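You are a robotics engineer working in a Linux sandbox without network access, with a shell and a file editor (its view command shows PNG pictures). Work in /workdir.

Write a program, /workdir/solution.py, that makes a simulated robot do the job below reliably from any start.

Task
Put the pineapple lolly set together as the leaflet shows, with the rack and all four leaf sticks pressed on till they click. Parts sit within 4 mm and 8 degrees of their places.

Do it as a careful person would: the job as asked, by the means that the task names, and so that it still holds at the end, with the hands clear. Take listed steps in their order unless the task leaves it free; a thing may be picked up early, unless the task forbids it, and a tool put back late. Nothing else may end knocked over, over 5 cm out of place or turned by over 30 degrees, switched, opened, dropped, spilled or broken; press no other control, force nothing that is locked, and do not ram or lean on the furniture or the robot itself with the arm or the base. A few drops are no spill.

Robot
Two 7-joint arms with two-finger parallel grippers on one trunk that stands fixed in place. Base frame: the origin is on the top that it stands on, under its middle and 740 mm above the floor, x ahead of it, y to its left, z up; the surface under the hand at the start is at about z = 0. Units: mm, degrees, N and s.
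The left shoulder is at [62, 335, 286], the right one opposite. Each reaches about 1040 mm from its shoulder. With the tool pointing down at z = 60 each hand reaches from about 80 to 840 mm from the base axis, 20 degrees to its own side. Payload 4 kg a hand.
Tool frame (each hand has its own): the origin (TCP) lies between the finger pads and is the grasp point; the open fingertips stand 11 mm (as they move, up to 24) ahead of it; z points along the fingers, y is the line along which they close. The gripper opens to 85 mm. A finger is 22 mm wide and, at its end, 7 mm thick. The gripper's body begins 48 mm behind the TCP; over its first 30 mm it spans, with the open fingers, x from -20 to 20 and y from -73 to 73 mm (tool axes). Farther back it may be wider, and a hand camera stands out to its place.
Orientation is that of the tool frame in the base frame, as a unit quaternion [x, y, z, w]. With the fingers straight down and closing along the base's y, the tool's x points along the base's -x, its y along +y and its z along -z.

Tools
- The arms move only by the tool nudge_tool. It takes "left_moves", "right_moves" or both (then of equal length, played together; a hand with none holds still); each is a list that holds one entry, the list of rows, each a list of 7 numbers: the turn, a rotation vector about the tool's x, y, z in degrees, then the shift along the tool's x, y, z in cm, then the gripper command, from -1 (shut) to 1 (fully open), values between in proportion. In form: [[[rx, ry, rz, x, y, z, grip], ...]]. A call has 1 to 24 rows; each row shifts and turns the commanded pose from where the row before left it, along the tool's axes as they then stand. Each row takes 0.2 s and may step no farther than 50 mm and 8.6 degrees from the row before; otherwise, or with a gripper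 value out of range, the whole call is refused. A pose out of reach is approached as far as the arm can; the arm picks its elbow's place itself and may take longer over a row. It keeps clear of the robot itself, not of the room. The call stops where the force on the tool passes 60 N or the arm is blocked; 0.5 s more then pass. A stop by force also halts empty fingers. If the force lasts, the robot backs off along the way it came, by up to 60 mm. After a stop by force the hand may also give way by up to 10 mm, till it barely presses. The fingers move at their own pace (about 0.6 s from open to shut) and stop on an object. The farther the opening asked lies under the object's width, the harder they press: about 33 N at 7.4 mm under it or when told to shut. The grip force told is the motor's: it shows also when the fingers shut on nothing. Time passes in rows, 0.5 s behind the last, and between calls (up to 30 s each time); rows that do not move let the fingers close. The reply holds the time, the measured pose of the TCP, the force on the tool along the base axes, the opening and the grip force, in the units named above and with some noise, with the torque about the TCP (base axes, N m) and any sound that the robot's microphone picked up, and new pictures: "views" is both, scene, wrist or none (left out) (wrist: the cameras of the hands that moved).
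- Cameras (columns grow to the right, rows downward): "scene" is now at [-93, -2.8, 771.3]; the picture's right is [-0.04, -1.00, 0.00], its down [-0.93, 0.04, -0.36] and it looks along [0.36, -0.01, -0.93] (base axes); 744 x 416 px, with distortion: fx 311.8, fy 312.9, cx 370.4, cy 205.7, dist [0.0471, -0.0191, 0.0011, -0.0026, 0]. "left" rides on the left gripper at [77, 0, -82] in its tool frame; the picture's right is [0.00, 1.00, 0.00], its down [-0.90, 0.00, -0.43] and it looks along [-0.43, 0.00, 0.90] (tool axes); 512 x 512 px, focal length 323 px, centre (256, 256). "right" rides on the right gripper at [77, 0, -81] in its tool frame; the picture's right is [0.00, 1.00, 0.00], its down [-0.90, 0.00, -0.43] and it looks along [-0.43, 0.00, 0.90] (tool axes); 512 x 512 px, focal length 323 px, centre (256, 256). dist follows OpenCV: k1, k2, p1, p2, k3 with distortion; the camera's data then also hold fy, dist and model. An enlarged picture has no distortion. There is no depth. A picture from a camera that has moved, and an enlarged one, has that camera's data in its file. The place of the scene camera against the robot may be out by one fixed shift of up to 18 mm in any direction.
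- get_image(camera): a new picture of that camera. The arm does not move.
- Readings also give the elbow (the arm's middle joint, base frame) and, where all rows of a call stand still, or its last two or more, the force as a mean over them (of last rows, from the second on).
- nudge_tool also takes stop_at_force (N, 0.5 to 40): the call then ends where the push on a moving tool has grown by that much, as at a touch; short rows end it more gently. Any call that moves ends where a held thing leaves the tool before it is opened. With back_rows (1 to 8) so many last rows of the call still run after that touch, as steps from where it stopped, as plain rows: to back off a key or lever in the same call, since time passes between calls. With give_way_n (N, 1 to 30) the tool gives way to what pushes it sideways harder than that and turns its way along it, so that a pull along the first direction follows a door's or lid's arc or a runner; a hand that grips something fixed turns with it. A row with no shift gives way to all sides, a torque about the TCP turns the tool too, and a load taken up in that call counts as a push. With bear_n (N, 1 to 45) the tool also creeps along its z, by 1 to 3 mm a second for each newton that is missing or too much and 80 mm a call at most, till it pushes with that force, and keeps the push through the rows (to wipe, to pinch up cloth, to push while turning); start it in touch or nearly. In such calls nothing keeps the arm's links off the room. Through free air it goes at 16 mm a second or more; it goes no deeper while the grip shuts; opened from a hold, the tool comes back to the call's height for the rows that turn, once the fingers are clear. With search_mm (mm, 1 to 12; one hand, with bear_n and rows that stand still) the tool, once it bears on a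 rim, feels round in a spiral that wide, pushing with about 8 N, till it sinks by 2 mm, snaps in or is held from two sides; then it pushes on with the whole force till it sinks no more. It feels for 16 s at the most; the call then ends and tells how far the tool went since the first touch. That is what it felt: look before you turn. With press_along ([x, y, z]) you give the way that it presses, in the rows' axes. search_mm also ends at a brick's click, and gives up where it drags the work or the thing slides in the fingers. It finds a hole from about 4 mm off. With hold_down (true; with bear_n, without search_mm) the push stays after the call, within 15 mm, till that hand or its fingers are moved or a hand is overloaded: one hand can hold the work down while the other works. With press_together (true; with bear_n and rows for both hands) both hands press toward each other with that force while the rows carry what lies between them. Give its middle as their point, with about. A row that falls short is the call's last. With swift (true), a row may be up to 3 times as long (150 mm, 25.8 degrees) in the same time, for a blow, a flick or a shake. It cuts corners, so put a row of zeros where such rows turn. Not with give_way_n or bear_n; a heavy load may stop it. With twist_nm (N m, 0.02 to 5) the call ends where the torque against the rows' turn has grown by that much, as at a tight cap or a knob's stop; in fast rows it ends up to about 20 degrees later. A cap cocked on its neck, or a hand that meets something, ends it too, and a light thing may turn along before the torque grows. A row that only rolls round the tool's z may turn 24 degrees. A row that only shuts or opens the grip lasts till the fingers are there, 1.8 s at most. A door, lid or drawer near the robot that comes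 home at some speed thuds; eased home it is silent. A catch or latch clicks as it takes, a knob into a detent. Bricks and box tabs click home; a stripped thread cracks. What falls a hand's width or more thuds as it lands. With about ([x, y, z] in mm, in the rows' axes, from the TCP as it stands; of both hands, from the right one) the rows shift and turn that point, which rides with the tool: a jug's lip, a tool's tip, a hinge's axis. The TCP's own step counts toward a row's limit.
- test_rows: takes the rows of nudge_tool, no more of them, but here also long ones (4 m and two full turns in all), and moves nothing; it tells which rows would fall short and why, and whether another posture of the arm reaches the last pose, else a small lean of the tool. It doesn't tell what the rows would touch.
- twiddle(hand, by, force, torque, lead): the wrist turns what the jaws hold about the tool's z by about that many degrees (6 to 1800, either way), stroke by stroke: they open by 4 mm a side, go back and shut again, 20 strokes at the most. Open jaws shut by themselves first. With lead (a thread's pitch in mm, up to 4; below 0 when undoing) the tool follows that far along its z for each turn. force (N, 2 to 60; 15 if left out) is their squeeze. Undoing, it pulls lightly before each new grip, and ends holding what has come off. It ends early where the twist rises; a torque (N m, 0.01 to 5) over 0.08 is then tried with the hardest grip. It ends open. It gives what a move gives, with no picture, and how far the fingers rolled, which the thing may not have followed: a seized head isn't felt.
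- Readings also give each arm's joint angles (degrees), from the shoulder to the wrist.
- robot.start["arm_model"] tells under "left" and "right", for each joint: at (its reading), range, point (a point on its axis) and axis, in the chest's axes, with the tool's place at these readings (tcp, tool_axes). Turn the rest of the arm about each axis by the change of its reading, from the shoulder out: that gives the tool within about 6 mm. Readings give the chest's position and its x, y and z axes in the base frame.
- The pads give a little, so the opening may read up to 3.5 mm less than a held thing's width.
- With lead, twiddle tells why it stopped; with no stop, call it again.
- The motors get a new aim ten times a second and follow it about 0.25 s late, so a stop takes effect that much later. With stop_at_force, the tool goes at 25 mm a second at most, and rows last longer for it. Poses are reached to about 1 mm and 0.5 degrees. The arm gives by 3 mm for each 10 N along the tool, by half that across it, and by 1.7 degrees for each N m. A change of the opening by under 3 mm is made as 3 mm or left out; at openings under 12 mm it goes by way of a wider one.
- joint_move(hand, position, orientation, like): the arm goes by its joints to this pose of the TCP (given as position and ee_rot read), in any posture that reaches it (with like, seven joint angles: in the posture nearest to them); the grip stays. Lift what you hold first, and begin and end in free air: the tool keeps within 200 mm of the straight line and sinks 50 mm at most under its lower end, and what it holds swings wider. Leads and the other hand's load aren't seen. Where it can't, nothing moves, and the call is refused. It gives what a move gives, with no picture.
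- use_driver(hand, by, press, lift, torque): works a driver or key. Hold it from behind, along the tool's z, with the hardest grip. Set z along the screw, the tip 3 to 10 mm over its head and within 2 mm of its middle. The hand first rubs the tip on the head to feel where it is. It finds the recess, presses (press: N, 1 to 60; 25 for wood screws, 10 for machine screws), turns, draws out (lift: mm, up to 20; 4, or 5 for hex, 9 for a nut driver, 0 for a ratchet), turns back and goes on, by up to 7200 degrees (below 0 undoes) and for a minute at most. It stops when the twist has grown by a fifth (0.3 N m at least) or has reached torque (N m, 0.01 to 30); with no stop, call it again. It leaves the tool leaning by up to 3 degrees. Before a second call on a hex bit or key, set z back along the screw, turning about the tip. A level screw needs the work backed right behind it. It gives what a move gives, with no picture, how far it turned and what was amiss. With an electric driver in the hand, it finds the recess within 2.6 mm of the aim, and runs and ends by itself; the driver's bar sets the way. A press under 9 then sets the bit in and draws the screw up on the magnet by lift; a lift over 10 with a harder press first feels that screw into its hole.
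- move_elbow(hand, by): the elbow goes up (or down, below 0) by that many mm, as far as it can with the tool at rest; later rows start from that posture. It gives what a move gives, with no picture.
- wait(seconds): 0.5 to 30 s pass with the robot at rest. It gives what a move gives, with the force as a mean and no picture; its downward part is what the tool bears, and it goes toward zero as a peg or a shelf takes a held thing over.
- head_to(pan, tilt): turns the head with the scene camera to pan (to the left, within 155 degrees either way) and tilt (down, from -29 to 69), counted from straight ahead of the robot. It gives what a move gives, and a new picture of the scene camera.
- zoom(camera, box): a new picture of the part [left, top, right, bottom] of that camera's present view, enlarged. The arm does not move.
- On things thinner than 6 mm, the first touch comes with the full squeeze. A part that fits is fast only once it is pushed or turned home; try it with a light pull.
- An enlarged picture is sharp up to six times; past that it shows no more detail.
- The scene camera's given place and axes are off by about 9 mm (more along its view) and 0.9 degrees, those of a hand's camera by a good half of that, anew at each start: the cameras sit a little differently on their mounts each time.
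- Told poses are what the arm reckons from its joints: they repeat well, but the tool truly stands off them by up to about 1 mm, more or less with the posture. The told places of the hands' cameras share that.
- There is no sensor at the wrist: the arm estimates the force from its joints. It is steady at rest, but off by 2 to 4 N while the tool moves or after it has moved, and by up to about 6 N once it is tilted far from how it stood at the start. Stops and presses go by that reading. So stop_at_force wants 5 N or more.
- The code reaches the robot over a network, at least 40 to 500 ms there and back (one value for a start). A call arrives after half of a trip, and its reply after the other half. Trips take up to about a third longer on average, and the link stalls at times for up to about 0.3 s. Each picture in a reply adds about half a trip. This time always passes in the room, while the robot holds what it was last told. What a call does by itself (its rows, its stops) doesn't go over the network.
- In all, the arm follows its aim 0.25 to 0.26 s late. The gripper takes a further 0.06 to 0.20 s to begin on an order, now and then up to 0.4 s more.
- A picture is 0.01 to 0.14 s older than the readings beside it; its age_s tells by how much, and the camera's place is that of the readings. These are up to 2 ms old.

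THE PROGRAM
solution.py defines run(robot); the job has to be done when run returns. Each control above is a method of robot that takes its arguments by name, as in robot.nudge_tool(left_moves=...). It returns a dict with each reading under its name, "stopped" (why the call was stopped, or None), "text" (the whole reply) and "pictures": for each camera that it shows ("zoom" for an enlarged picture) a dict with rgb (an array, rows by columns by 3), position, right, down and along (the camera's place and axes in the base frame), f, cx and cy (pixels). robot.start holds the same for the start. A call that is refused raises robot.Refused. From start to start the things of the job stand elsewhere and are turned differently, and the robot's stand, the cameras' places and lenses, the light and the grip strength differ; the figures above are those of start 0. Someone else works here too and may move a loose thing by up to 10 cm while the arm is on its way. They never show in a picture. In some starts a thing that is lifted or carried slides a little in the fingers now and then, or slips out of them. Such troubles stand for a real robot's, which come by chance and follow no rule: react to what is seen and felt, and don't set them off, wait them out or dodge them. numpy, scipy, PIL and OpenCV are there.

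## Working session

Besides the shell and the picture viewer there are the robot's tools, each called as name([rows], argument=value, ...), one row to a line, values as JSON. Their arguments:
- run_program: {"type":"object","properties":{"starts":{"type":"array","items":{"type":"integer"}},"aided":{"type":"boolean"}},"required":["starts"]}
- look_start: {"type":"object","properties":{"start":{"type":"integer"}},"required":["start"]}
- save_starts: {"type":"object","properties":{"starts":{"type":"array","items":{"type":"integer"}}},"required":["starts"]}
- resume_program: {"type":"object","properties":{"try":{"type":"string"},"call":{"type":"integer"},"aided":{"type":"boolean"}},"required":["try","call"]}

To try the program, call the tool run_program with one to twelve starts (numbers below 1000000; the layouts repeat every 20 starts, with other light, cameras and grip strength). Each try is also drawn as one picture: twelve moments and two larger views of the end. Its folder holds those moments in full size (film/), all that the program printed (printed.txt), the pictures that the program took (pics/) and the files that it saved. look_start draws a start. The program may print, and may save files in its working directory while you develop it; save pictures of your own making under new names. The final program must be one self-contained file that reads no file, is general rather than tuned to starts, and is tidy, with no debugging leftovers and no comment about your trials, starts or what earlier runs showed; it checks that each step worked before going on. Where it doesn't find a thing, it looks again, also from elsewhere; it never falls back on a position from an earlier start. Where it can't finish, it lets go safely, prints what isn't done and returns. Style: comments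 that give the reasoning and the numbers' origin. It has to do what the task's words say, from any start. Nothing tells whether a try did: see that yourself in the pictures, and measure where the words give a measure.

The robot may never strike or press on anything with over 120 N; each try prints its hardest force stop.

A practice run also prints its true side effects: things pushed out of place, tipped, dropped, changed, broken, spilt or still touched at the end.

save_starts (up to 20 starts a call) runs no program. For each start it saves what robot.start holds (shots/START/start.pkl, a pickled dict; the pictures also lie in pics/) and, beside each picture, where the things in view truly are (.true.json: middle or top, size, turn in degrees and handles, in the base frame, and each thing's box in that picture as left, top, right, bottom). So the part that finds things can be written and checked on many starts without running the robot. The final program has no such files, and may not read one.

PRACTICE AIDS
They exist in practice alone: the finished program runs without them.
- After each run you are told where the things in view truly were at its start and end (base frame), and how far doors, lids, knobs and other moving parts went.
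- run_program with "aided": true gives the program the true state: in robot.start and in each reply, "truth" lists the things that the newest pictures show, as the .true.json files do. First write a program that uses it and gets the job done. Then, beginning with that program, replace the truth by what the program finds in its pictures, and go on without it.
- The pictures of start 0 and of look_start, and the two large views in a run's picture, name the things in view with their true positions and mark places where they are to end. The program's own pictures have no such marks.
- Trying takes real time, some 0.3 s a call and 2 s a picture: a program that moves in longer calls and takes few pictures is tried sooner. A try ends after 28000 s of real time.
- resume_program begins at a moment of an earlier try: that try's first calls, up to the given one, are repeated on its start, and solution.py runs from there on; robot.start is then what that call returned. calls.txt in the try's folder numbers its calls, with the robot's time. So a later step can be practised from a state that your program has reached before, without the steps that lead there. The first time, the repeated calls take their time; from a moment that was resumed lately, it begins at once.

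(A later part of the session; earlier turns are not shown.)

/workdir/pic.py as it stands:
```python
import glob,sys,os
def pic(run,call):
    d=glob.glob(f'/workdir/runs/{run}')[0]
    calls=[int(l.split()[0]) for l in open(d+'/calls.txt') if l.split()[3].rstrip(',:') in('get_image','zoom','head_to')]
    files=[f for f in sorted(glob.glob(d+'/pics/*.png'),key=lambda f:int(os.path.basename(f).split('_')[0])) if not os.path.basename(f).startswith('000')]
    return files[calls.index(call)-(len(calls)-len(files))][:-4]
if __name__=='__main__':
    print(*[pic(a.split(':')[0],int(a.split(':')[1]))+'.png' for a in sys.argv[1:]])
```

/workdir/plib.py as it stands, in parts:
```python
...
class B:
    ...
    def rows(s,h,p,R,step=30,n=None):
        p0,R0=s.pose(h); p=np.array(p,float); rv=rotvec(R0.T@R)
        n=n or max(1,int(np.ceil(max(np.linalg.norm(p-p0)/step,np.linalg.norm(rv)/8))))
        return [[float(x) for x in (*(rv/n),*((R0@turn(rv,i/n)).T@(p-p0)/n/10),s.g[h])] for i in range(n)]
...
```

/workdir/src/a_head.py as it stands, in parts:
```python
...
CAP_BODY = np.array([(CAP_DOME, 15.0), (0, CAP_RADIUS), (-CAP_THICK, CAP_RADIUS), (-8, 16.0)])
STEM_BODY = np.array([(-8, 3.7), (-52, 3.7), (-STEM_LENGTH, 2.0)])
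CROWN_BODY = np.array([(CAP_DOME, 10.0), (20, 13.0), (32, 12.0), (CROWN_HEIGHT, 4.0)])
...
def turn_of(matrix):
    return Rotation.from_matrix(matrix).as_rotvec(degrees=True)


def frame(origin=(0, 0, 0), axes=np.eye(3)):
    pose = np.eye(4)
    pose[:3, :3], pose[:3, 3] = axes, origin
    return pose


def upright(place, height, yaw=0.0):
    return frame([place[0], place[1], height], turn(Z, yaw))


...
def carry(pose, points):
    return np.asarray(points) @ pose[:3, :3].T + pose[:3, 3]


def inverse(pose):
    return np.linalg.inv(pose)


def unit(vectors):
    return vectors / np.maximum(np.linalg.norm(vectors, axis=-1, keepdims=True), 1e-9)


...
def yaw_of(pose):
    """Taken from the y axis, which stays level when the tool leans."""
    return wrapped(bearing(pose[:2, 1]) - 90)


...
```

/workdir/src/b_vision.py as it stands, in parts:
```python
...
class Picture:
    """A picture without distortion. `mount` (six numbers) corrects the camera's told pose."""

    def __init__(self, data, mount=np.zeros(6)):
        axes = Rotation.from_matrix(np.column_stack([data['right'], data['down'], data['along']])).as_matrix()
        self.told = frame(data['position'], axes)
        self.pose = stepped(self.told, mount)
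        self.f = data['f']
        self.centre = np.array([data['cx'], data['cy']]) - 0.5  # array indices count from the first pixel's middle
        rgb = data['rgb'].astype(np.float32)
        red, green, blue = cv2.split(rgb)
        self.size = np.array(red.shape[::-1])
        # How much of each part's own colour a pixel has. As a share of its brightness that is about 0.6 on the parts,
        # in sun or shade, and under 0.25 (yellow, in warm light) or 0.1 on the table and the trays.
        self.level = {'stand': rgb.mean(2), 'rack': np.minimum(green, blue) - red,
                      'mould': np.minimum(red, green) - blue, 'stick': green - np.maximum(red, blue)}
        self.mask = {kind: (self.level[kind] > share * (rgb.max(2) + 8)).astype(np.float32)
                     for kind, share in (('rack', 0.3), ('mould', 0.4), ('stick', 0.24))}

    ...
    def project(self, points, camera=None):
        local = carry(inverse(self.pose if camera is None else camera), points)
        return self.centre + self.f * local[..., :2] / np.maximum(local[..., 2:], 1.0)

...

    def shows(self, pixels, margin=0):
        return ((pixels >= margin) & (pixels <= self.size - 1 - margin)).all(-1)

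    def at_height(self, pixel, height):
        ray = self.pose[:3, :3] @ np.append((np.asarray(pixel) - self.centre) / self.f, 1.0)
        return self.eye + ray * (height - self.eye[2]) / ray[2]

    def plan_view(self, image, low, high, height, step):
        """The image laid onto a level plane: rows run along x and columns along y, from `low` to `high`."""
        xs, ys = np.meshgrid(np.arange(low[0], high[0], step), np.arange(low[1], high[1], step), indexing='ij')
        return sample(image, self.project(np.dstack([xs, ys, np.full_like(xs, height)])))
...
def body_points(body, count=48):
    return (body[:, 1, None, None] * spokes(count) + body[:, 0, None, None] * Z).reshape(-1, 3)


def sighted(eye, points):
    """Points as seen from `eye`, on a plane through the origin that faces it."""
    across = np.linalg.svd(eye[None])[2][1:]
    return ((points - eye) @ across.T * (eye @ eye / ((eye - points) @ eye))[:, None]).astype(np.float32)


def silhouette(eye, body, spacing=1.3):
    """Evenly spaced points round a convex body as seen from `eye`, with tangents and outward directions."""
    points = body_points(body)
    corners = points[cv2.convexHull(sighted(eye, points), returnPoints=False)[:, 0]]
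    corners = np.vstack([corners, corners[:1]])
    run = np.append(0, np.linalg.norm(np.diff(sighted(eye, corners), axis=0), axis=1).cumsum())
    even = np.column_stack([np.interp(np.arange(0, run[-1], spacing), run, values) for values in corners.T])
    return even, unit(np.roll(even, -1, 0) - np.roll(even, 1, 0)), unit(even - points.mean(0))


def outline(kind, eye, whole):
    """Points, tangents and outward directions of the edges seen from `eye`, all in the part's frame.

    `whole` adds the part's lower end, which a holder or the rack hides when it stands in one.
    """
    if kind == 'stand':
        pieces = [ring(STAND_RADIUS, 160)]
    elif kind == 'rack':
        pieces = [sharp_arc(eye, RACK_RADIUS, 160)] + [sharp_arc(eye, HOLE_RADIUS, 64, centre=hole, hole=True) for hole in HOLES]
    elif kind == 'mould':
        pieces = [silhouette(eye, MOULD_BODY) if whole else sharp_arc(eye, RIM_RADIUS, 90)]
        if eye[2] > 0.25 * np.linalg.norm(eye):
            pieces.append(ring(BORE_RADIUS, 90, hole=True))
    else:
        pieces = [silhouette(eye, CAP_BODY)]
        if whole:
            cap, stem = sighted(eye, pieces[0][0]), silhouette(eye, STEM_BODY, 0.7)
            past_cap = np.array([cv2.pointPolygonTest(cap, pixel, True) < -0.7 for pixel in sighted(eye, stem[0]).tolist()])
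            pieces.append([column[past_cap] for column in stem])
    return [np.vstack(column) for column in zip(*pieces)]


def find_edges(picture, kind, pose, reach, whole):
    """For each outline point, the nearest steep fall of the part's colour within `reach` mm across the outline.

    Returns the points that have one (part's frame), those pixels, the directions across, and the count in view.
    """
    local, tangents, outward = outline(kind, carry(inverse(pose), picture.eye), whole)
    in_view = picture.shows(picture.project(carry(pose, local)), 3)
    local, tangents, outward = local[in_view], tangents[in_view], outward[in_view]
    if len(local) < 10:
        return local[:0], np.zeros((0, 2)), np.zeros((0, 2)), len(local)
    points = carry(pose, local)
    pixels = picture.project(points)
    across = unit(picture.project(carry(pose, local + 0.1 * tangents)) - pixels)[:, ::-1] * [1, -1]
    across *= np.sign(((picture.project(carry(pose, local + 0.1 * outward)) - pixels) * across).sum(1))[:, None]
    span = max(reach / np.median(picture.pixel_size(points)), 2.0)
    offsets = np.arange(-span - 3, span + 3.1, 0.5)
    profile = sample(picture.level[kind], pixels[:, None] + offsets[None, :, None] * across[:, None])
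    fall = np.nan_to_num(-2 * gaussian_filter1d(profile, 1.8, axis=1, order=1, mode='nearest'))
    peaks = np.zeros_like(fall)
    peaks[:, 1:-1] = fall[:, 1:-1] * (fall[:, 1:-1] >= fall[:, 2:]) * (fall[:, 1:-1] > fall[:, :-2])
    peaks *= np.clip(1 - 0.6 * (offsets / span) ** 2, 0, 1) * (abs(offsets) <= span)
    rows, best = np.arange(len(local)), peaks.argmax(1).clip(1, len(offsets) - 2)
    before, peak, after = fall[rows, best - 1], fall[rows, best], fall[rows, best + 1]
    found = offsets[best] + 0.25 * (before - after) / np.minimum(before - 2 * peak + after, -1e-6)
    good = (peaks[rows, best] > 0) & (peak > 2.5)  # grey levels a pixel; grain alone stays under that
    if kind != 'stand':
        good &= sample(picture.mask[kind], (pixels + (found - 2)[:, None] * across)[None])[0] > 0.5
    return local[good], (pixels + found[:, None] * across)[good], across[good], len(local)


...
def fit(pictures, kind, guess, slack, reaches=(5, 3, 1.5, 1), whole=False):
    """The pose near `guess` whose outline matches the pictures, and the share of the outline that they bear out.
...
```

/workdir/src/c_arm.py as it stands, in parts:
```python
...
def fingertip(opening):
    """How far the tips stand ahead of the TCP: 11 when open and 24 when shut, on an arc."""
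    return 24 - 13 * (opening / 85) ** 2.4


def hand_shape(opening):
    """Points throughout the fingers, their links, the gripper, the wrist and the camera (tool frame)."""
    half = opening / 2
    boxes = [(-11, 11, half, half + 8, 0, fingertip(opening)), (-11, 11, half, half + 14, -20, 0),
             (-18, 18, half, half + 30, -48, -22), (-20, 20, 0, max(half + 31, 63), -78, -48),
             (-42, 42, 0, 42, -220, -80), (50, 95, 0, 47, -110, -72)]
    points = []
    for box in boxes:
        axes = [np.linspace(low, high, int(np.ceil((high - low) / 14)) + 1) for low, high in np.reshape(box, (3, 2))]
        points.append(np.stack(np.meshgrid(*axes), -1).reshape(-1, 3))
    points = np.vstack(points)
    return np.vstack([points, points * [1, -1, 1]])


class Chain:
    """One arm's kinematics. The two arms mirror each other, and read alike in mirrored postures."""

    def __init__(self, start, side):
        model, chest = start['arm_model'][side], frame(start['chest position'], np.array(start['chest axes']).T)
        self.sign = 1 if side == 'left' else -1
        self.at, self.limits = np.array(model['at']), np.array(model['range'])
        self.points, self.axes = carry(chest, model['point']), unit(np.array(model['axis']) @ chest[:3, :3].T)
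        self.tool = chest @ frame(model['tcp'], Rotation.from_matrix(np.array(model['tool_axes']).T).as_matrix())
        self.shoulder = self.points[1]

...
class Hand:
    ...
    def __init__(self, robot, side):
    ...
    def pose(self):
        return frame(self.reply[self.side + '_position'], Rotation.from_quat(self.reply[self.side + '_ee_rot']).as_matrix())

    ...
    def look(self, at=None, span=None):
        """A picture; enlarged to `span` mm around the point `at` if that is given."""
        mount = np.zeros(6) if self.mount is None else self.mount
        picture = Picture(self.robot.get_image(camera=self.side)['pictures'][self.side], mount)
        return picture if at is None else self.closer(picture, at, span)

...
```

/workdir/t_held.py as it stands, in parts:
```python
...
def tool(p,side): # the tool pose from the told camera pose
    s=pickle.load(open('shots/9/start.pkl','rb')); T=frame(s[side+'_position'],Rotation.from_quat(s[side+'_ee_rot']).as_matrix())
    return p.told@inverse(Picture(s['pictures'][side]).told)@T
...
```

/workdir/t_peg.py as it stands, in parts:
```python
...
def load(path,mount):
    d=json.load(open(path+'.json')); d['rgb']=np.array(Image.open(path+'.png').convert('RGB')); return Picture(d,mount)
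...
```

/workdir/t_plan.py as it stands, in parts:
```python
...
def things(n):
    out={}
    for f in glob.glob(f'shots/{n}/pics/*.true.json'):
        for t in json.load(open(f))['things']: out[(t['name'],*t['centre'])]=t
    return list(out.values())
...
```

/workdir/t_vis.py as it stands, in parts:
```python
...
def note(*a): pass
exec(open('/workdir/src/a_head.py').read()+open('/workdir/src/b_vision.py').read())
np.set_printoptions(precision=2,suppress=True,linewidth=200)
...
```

View /workdir/tmp/m.jpg

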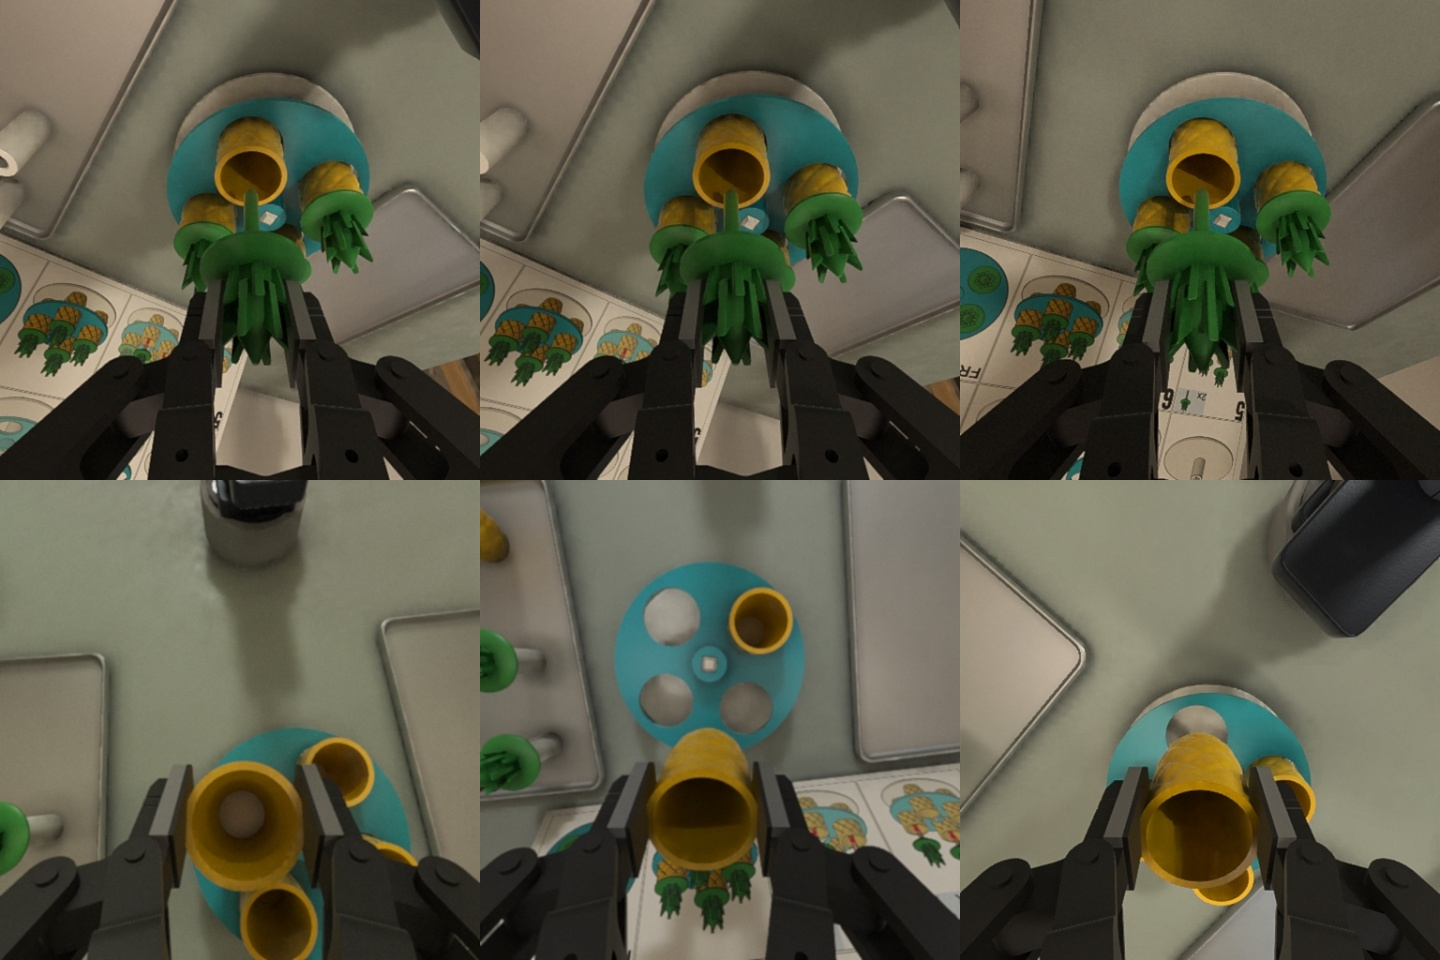

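```bash
cd /workdir && cat > dataset.py <<'E'
from t_vis import *
from t_peg import load
from pic import pic
import re
S9=pickle.load(open('shots/9/start.pkl','rb'))
REL={}
for side in('left','right'):
    T=frame(S9[side+'_position'],Rotation.from_quat(S9[side+'_ee_rot']).as_matrix()); REL[side]=inverse(Picture(S9['pictures'][side]).told)@T
def vec(s): return np.array(s.replace(',',' ').split(),float)
def held_cases(run):
    mounts={}; last=None; out=[]; held=None; seen=set(); hand=None
    L=open(f'runs/{run}/moves.txt').read().splitlines()
    for l in L:
        m=re.match(r'#\d+ mount (\w+) \[([^]]*)\]',l)
        if m: mounts[m.group(1)]=vec(m.group(2))
        m=re.match(r'#(\d+) standing (\w+) <\[([^]]*)\] y(\S+)',l)
        if m and held is None:
            if last is None or last[0]!=int(m.group(1)): last=[int(m.group(1)),[]]
            last[1].append((m.group(2),vec(m.group(3)),float(m.group(4))))
        m=re.match(r'  \.(\d+) (\w) t\S+ \[([^]]*)\] y(\S+) .* w(\S+)',l)
        if m:
            side={'l':'left','r':'right'}[m.group(2)]; p=vec(m.group(3)); w=float(m.group(5))
            if held is None and last and int(m.group(1))==last[0]+2 and w<44:
                P=load(pic(run,last[0]),mounts[side]); G=frame(p,(P.told@REL[side])[:3,:3])
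                kind,q,y=min(last[1],key=lambda c:np.linalg.norm(c[1][:2]-p[:2]))
                held=inverse(G)@upright(q,q[2],y if kind=='rack' else yaw_of(G)); hs=side; width=w
            elif held is not None and side==hs:
                if w>width+8: held=None; last=None
                hp=p
        m=re.match(r'#(\d+) held (\w+) .*ERR \[([^]]*)\] true yaw \S+ tilt (\S+)',l)
        if m and held is not None and int(m.group(1)) not in seen:
            c=int(m.group(1)); seen.add(c); P=load(pic(run,c),mounts[hs]); T=frame(hp,(P.told@REL[hs])[:3,:3])
            out.append(dict(run=run,call=c,kind=m.group(2),path=pic(run,c),mount=mounts[hs],T=T,held=held,width=width,tilt=float(m.group(4))))
    return out
if __name__=='__main__':
    C=[]
    for d in sorted(glob.glob('runs/018_*')): C+=held_cases(d[5:])
    pickle.dump(C,open('tmp/held.pkl','wb')); print(len(C))
E
python3 dataset.py
python3 - <<'E'
def sub(f,a,b):
    s=open(f).read(); assert s.count(a)==1,(f,a,s.count(a)); open(f,'w').write(s.replace(a,b))
f='/workdir/src/b_vision.py'
sub(f,'''        pieces = [silhouette(eye, CAP_BODY)]
        if whole:
            cap, stem = sighted(eye, pieces[0][0]), silhouette(eye, STEM_BODY, 0.7)
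            past_cap = np.array([cv2.pointPolygonTest(cap, pixel, True) < -0.7 for pixel in sighted(eye, stem[0]).tolist()])
            pieces.append([column[past_cap] for column in stem])
''','''        pieces = [silhouette(eye, CAP_BODY, beside=(CROWN_BODY, STEM_BODY))]
        if whole:
            pieces.append(silhouette(eye, STEM_BODY, 0.8, beside=(CAP_BODY,)))
''')
sub(f,'''def silhouette(eye, body, spacing=1.3):
    """Evenly spaced points round a convex body as seen from `eye`, with tangents and outward directions."""''',
'''def silhouette(eye, body, spacing=1.3, beside=()):
    """Evenly spaced points round a convex body as seen from `eye`, with tangents and outward directions.

    Points that overlap the bodies `beside` it are left out: those have the same colour.
    """''')
sub(f,'''    return even, unit(np.roll(even, -1, 0) - np.roll(even, 1, 0)), unit(even - points.mean(0))''',
'''    free = np.ones(len(even), bool)
    for other in beside:
        hull = cv2.convexHull(sighted(eye, body_points(other)))
        free &= [cv2.pointPolygonTest(hull, point, True) < -0.7 for point in sighted(eye, even).tolist()]
    return even[free], unit(np.roll(even, -1, 0) - np.roll(even, 1, 0))[free], unit(even - points.mean(0))[free]''')
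sub(f,'''    in_view = picture.shows(picture.project(carry(pose, local)), 3)
''','''    in_view = picture.reveals(carry(pose, local))
''')
sub(f,'''    def __init__(self, data, mount=np.zeros(6)):''','''    def __init__(self, data, mount=np.zeros(6), fingers=()):''')
sub(f,'''`mount` (six numbers) corrects the camera's told pose."""''','''`mount` (six numbers) corrects the camera's told pose.

    `fingers` are clouds of points, each a convex piece of the gripper, that may hide things.
    """''')
sub(f,'''        self.size = np.array(red.shape[::-1])
''','''        self.size = np.array(red.shape[::-1])
        self.fingers = [cv2.convexHull(self.project(points).astype(np.float32)) for points in fingers]
''')
sub(f,'''    def shows(self, pixels, margin=0):
        return ((pixels >= margin) & (pixels <= self.size - 1 - margin)).all(-1)
''','''    def shows(self, pixels, margin=0):
        return ((pixels >= margin) & (pixels <= self.size - 1 - margin)).all(-1)

    def reveals(self, points):
        pixels = self.project(points)
        free = self.shows(pixels, 3)
        for hull in self.fingers:
            free &= np.array([cv2.pointPolygonTest(hull, pixel, False) < 0 for pixel in pixels.tolist()], bool)
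        return free
''')
f='/workdir/src/c_arm.py'
s=open(f).read(); i,j=s.index('def hand_shape'),s.index('class Chain')
s=s[:i]+'''def hand_pieces(opening):
    """Points throughout each of the fingers, their links, the gripper, the wrist and the camera (tool frame)."""
    half, pieces = opening / 2, []
    for box in [(-11, 11, half, half + 8, -20, fingertip(opening)), (-11, 11, half + 5, half + 14, -20, 0),
                (-18, 18, half + 3, half + 30, -48, -22), (-20, 20, 0, max(half + 31, 63), -78, -48),
                (-42, 42, 0, 42, -330, -80), (50, 95, 0, 47, -110, -72)]:
        axes = [np.linspace(low, high, int(np.ceil((high - low) / 14)) + 1) for low, high in np.reshape(box, (3, 2))]
        points = np.stack(np.meshgrid(*axes), -1).reshape(-1, 3)
        pieces += [points, points * [1, -1, 1]]
    return pieces


def hand_shape(opening):
    return np.vstack(hand_pieces(opening))


'''+s[j:]
open(f,'w').write(s)
E
cat > t_held2.py <<'E'
from t_vis import *
import t_vis as V
from PIL import Image
exec(open('src/c_arm.py').read())
def loadf(c):
    d=json.load(open(c['path']+'.json')); d['rgb']=np.array(Image.open(c['path']+'.png').convert('RGB'))
    return Picture(d,c['mount'],[carry(c['T'],q) for q in hand_pieces(c['width'])[:6]])
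if __name__=='__main__':
  C=pickle.load(open('tmp/held.pkl','rb')); rows=[]
  for c in C:
    P=loadf(c); g=c['T']@c['held']; k=c['kind']
    q,s=fit([P],k,g,(2,2,2,1,1,5) if k=='rack' else (1.5,1.5,1.5,.5,.5,.01),reaches=(2.5,1.5,1),whole=True); d=inverse(g)@q
    q2,s2=fit([P],k,q,(6,6,6,8,8,8) if k=='rack' else (4,1.5,6,1,6,.01),reaches=(2,1.5,1),whole=True); d2=inverse(g)@q2
    rows.append((k,s,s2))
    if s<.62 or s2>s+.07: print(c['run'][4:],c['call'],k,d[:3,3].round(1),turn_of(d[:3,:3]).round(1),round(s,2),'|',d2[:3,3].round(1),turn_of(d2[:3,:3]).round(1),round(s2,2),'true tilt',c['tilt'])
  for k in('rack','mould','stick'): print(k,np.percentile([r[1] for r in rows if r[0]==k],[0,10,50,90]))
E
python3 t_held2.py
```

```text
Traceback (most recent call last):
  File "/workdir/dataset.py", line 37, in <module>
    for d in sorted(glob.glob('runs/018_*')): C+=held_cases(d[5:])
                                                 ~~~~~~~~~~^^^^^^^
  File "/workdir/dataset.py", line 22, in held_cases
    side={'l':'left','r':'right'}[m.group(2)]; p=vec(m.group(3)); w=float(m.group(5))
                                                                    ~~~~~^^^^^^^^^^^^
ValueError: could not convert string to float: 'as'
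Traceback (most recent call last):
  File "/workdir/t_held2.py", line 9, in <module>
    C=pickle.load(open('tmp/held.pkl','rb')); rows=[]
                  ~~~~^^^^^^^^^^^^^^^^^^^^^
FileNotFoundError: [Errno 2] No such file or directory: 'tmp/held.pkl'
```

```bash
cd /workdir && ls && wc -l src/*.py && cat build.py && cat src/a_head.py
```

```text
build.py
dataset.py
kin.py
lg.sh
meas.py
meas2.py
meas3.py
mont.py
pic.py
pics
plib.py
probe_lib.py
runs
shots
solution.py
src
start0
summ.py
t_held.py
t_held2.py
t_ov.py
t_peg.py
t_peg2.py
t_peg3.py
t_plan.py
t_prof.py
t_prof2.py
t_rack.py
t_rel.py
t_vis.py
tmp
  125 src/a_head.py
  344 src/b_vision.py
  200 src/c_arm.py
  453 src/d_job.py
   52 src/z_dev.py
 1174 total
import sys,re
src=''.join(open(f'/workdir/src/{f}.py').read() for f in ('a_head','b_vision','c_arm','d_job'))
if 'final' in sys.argv:
    src=re.sub(r'^ *note(_reply)?\(.*\n','',src,flags=re.M)
else:
    src+=open('/workdir/src/z_dev.py').read()
    for f in sys.argv[1:]: src+=open(f).read()
compile(src,'s','exec'); open('/workdir/solution.py','w').write(src)
"""Put the pineapple lolly set together: rack onto the stand, four moulds into the rack, a leaf stick onto each.

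The head camera finds the parts roughly. A wrist camera then measures each part by fitting its known outline to the
edges in a picture: where it stands, how it sits in the fingers, and where its seat is. Held part and seat are
measured with the same camera, so that most of that camera's error cancels. Presses go by force and are confirmed by
the click. Units are mm, degrees and N; a pose is a 4 x 4 matrix in the base frame unless it says otherwise.
"""
import cv2
import numpy as np
from scipy.ndimage import gaussian_filter1d
from scipy.optimize import least_squares
from scipy.spatial.transform import Rotation

# The set, as measured in close wrist pictures. A part's origin lies on its axis: in the top face of the stand's foot,
# in the top face of the rack's disc, in the mould's rim, and level with the upper edge of the stick's cap.
STAND_RADIUS, FOOT_TOP, SHOULDER_TOP, PEG_TOP = 76.0, 9.0, 44.0, 70.0
PEG_HALF, PEG_TOP_HALF, PEG_CHAMFER = 5.0, 3.0, 2.0
RACK_RADIUS, RACK_THICK, HUB_RADIUS, HUB_HEIGHT = 74.9, 5.0, 13.0, 19.0
HOLE_OFFSET, HOLE_RADIUS = 46.0, 21.9  # the four holes lie on the diagonals of the hub's square
RIM_RADIUS, BORE_RADIUS, MOULD_LENGTH = 20.9, 18.0, 72.0
CAP_RADIUS, CAP_THICK, CAP_DOME = 23.0, 2.5, 2.5
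CROWN_RADIUS, CROWN_HEIGHT, STEM_LENGTH = 15.0, 38.0, 57.5
HOLDER_RADIUS, HOLDER_TOP, TRAY_FLOOR, TRAY_RIM = 9.0, 58.0, 4.0, 12.0
# The convex turned bodies that they are made of, as (height, radius).
MOULD_BODY = np.array([(0, RIM_RADIUS), (-30, 20.9), (-42, 20.5), (-52, 19.2), (-62, 16.7), (-MOULD_LENGTH, 14.0)])
CAP_BODY = np.array([(CAP_DOME, 15.0), (0, CAP_RADIUS), (-CAP_THICK, CAP_RADIUS), (-8, 16.0)])
STEM_BODY = np.array([(-8, 3.7), (-52, 3.7), (-STEM_LENGTH, 2.0)])
CROWN_BODY = np.array([(CAP_DOME, 10.0), (20, 13.0), (32, 12.0), (CROWN_HEIGHT, 4.0)])

# Height of each origin while the part waits on its tray, and once it is in its place.
WAITING = {'stand': FOOT_TOP, 'rack': TRAY_FLOOR + RACK_THICK, 'mould': TRAY_FLOOR + MOULD_LENGTH, 'stick': 65.5}
SEATED = {'rack': SHOULDER_TOP + RACK_THICK, 'mould': FOOT_TOP + MOULD_LENGTH, 'stick': FOOT_TOP + MOULD_LENGTH + CAP_THICK}
# How far each part reaches above and below its origin, and what the jaws read when they have it (hub, rim, crown).
ABOVE = {'rack': HUB_HEIGHT, 'mould': 0.0, 'stick': CROWN_HEIGHT}
BELOW = {'rack': RACK_THICK, 'mould': MOULD_LENGTH, 'stick': STEM_LENGTH}
GRIP_WIDTH = {'rack': 26.0, 'mould': 41.0, 'stick': 24.5}

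LEAFLET_HALF, LEAFLET_DEPTH, LEAFLET_TOP = 210.0, 190.0, 265.0  # it leans away from the robot, against the wall
# The tallest thing, a seated crown, ends at 124. A shelf at about 740 hangs over the wrist, which rides 310 above
# the TCP and is 45 thick, so the hands travel between these two.
TALLEST, TRAVEL_HEIGHT, PARK_HEIGHT = 125.0, 200.0, 260.0
WRIST_TO_TCP = 310.0
CAMERA, CAMERA_PITCH = np.array([77.0, 0.0, -82.0]), 25.5  # in the tool frame, and how far it looks toward the fingers

X, Y, Z = np.eye(3)


class Trouble(Exception):
    """A step did not work; the job takes stock and tries it again."""


# ---------------------------------------------------------------- geometry

def turn(axis, degrees):
    return Rotation.from_rotvec(np.asarray(axis) * degrees, degrees=True).as_matrix()


def turn_of(matrix):
    return Rotation.from_matrix(matrix).as_rotvec(degrees=True)


def frame(origin=(0, 0, 0), axes=np.eye(3)):
    pose = np.eye(4)
    pose[:3, :3], pose[:3, 3] = axes, origin
    return pose


def upright(place, height, yaw=0.0):
    return frame([place[0], place[1], height], turn(Z, yaw))


def shifted(pose, by):
    return frame(pose[:3, 3] + by, pose[:3, :3])


def stepped(pose, step):
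    """The pose after a shift and a turn (six numbers) along its own axes."""
    return pose @ frame(step[:3], turn(np.asarray(step[3:]), 1.0))


def carry(pose, points):
    return np.asarray(points) @ pose[:3, :3].T + pose[:3, 3]


def inverse(pose):
    return np.linalg.inv(pose)


def unit(vectors):
    return vectors / np.maximum(np.linalg.norm(vectors, axis=-1, keepdims=True), 1e-9)


def wrapped(degrees, period=360.0):
    return (degrees + period / 2) % period - period / 2


def bearing(vector):
    return np.degrees(np.arctan2(vector[1], vector[0]))


def yaw_of(pose):
    """Taken from the y axis, which stays level when the tool leans."""
    return wrapped(bearing(pose[:2, 1]) - 90)


def tilt_of(pose):
    return np.degrees(np.arccos(np.clip(pose[2, 2], -1, 1)))


def apart(a, b):
    """Distance and angle between two poses."""
    return np.linalg.norm(a[:3, 3] - b[:3, 3]), np.linalg.norm(turn_of(a[:3, :3].T @ b[:3, :3]))


def spokes(count):
    angles = np.linspace(0, 2 * np.pi, count, endpoint=False)
    return np.column_stack([np.cos(angles), np.sin(angles), np.zeros(count)])


def pointing_down(yaw=0.0, lean=0.0):
    """Tool axes with the camera on the side opposite `yaw`; a lean moves the wrist toward `yaw`."""
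    return turn(Z, yaw) @ turn(Y, lean) @ np.diag([-1.0, 1.0, -1.0])


HOLES = HOLE_OFFSET * spokes(8)[1::2]
```

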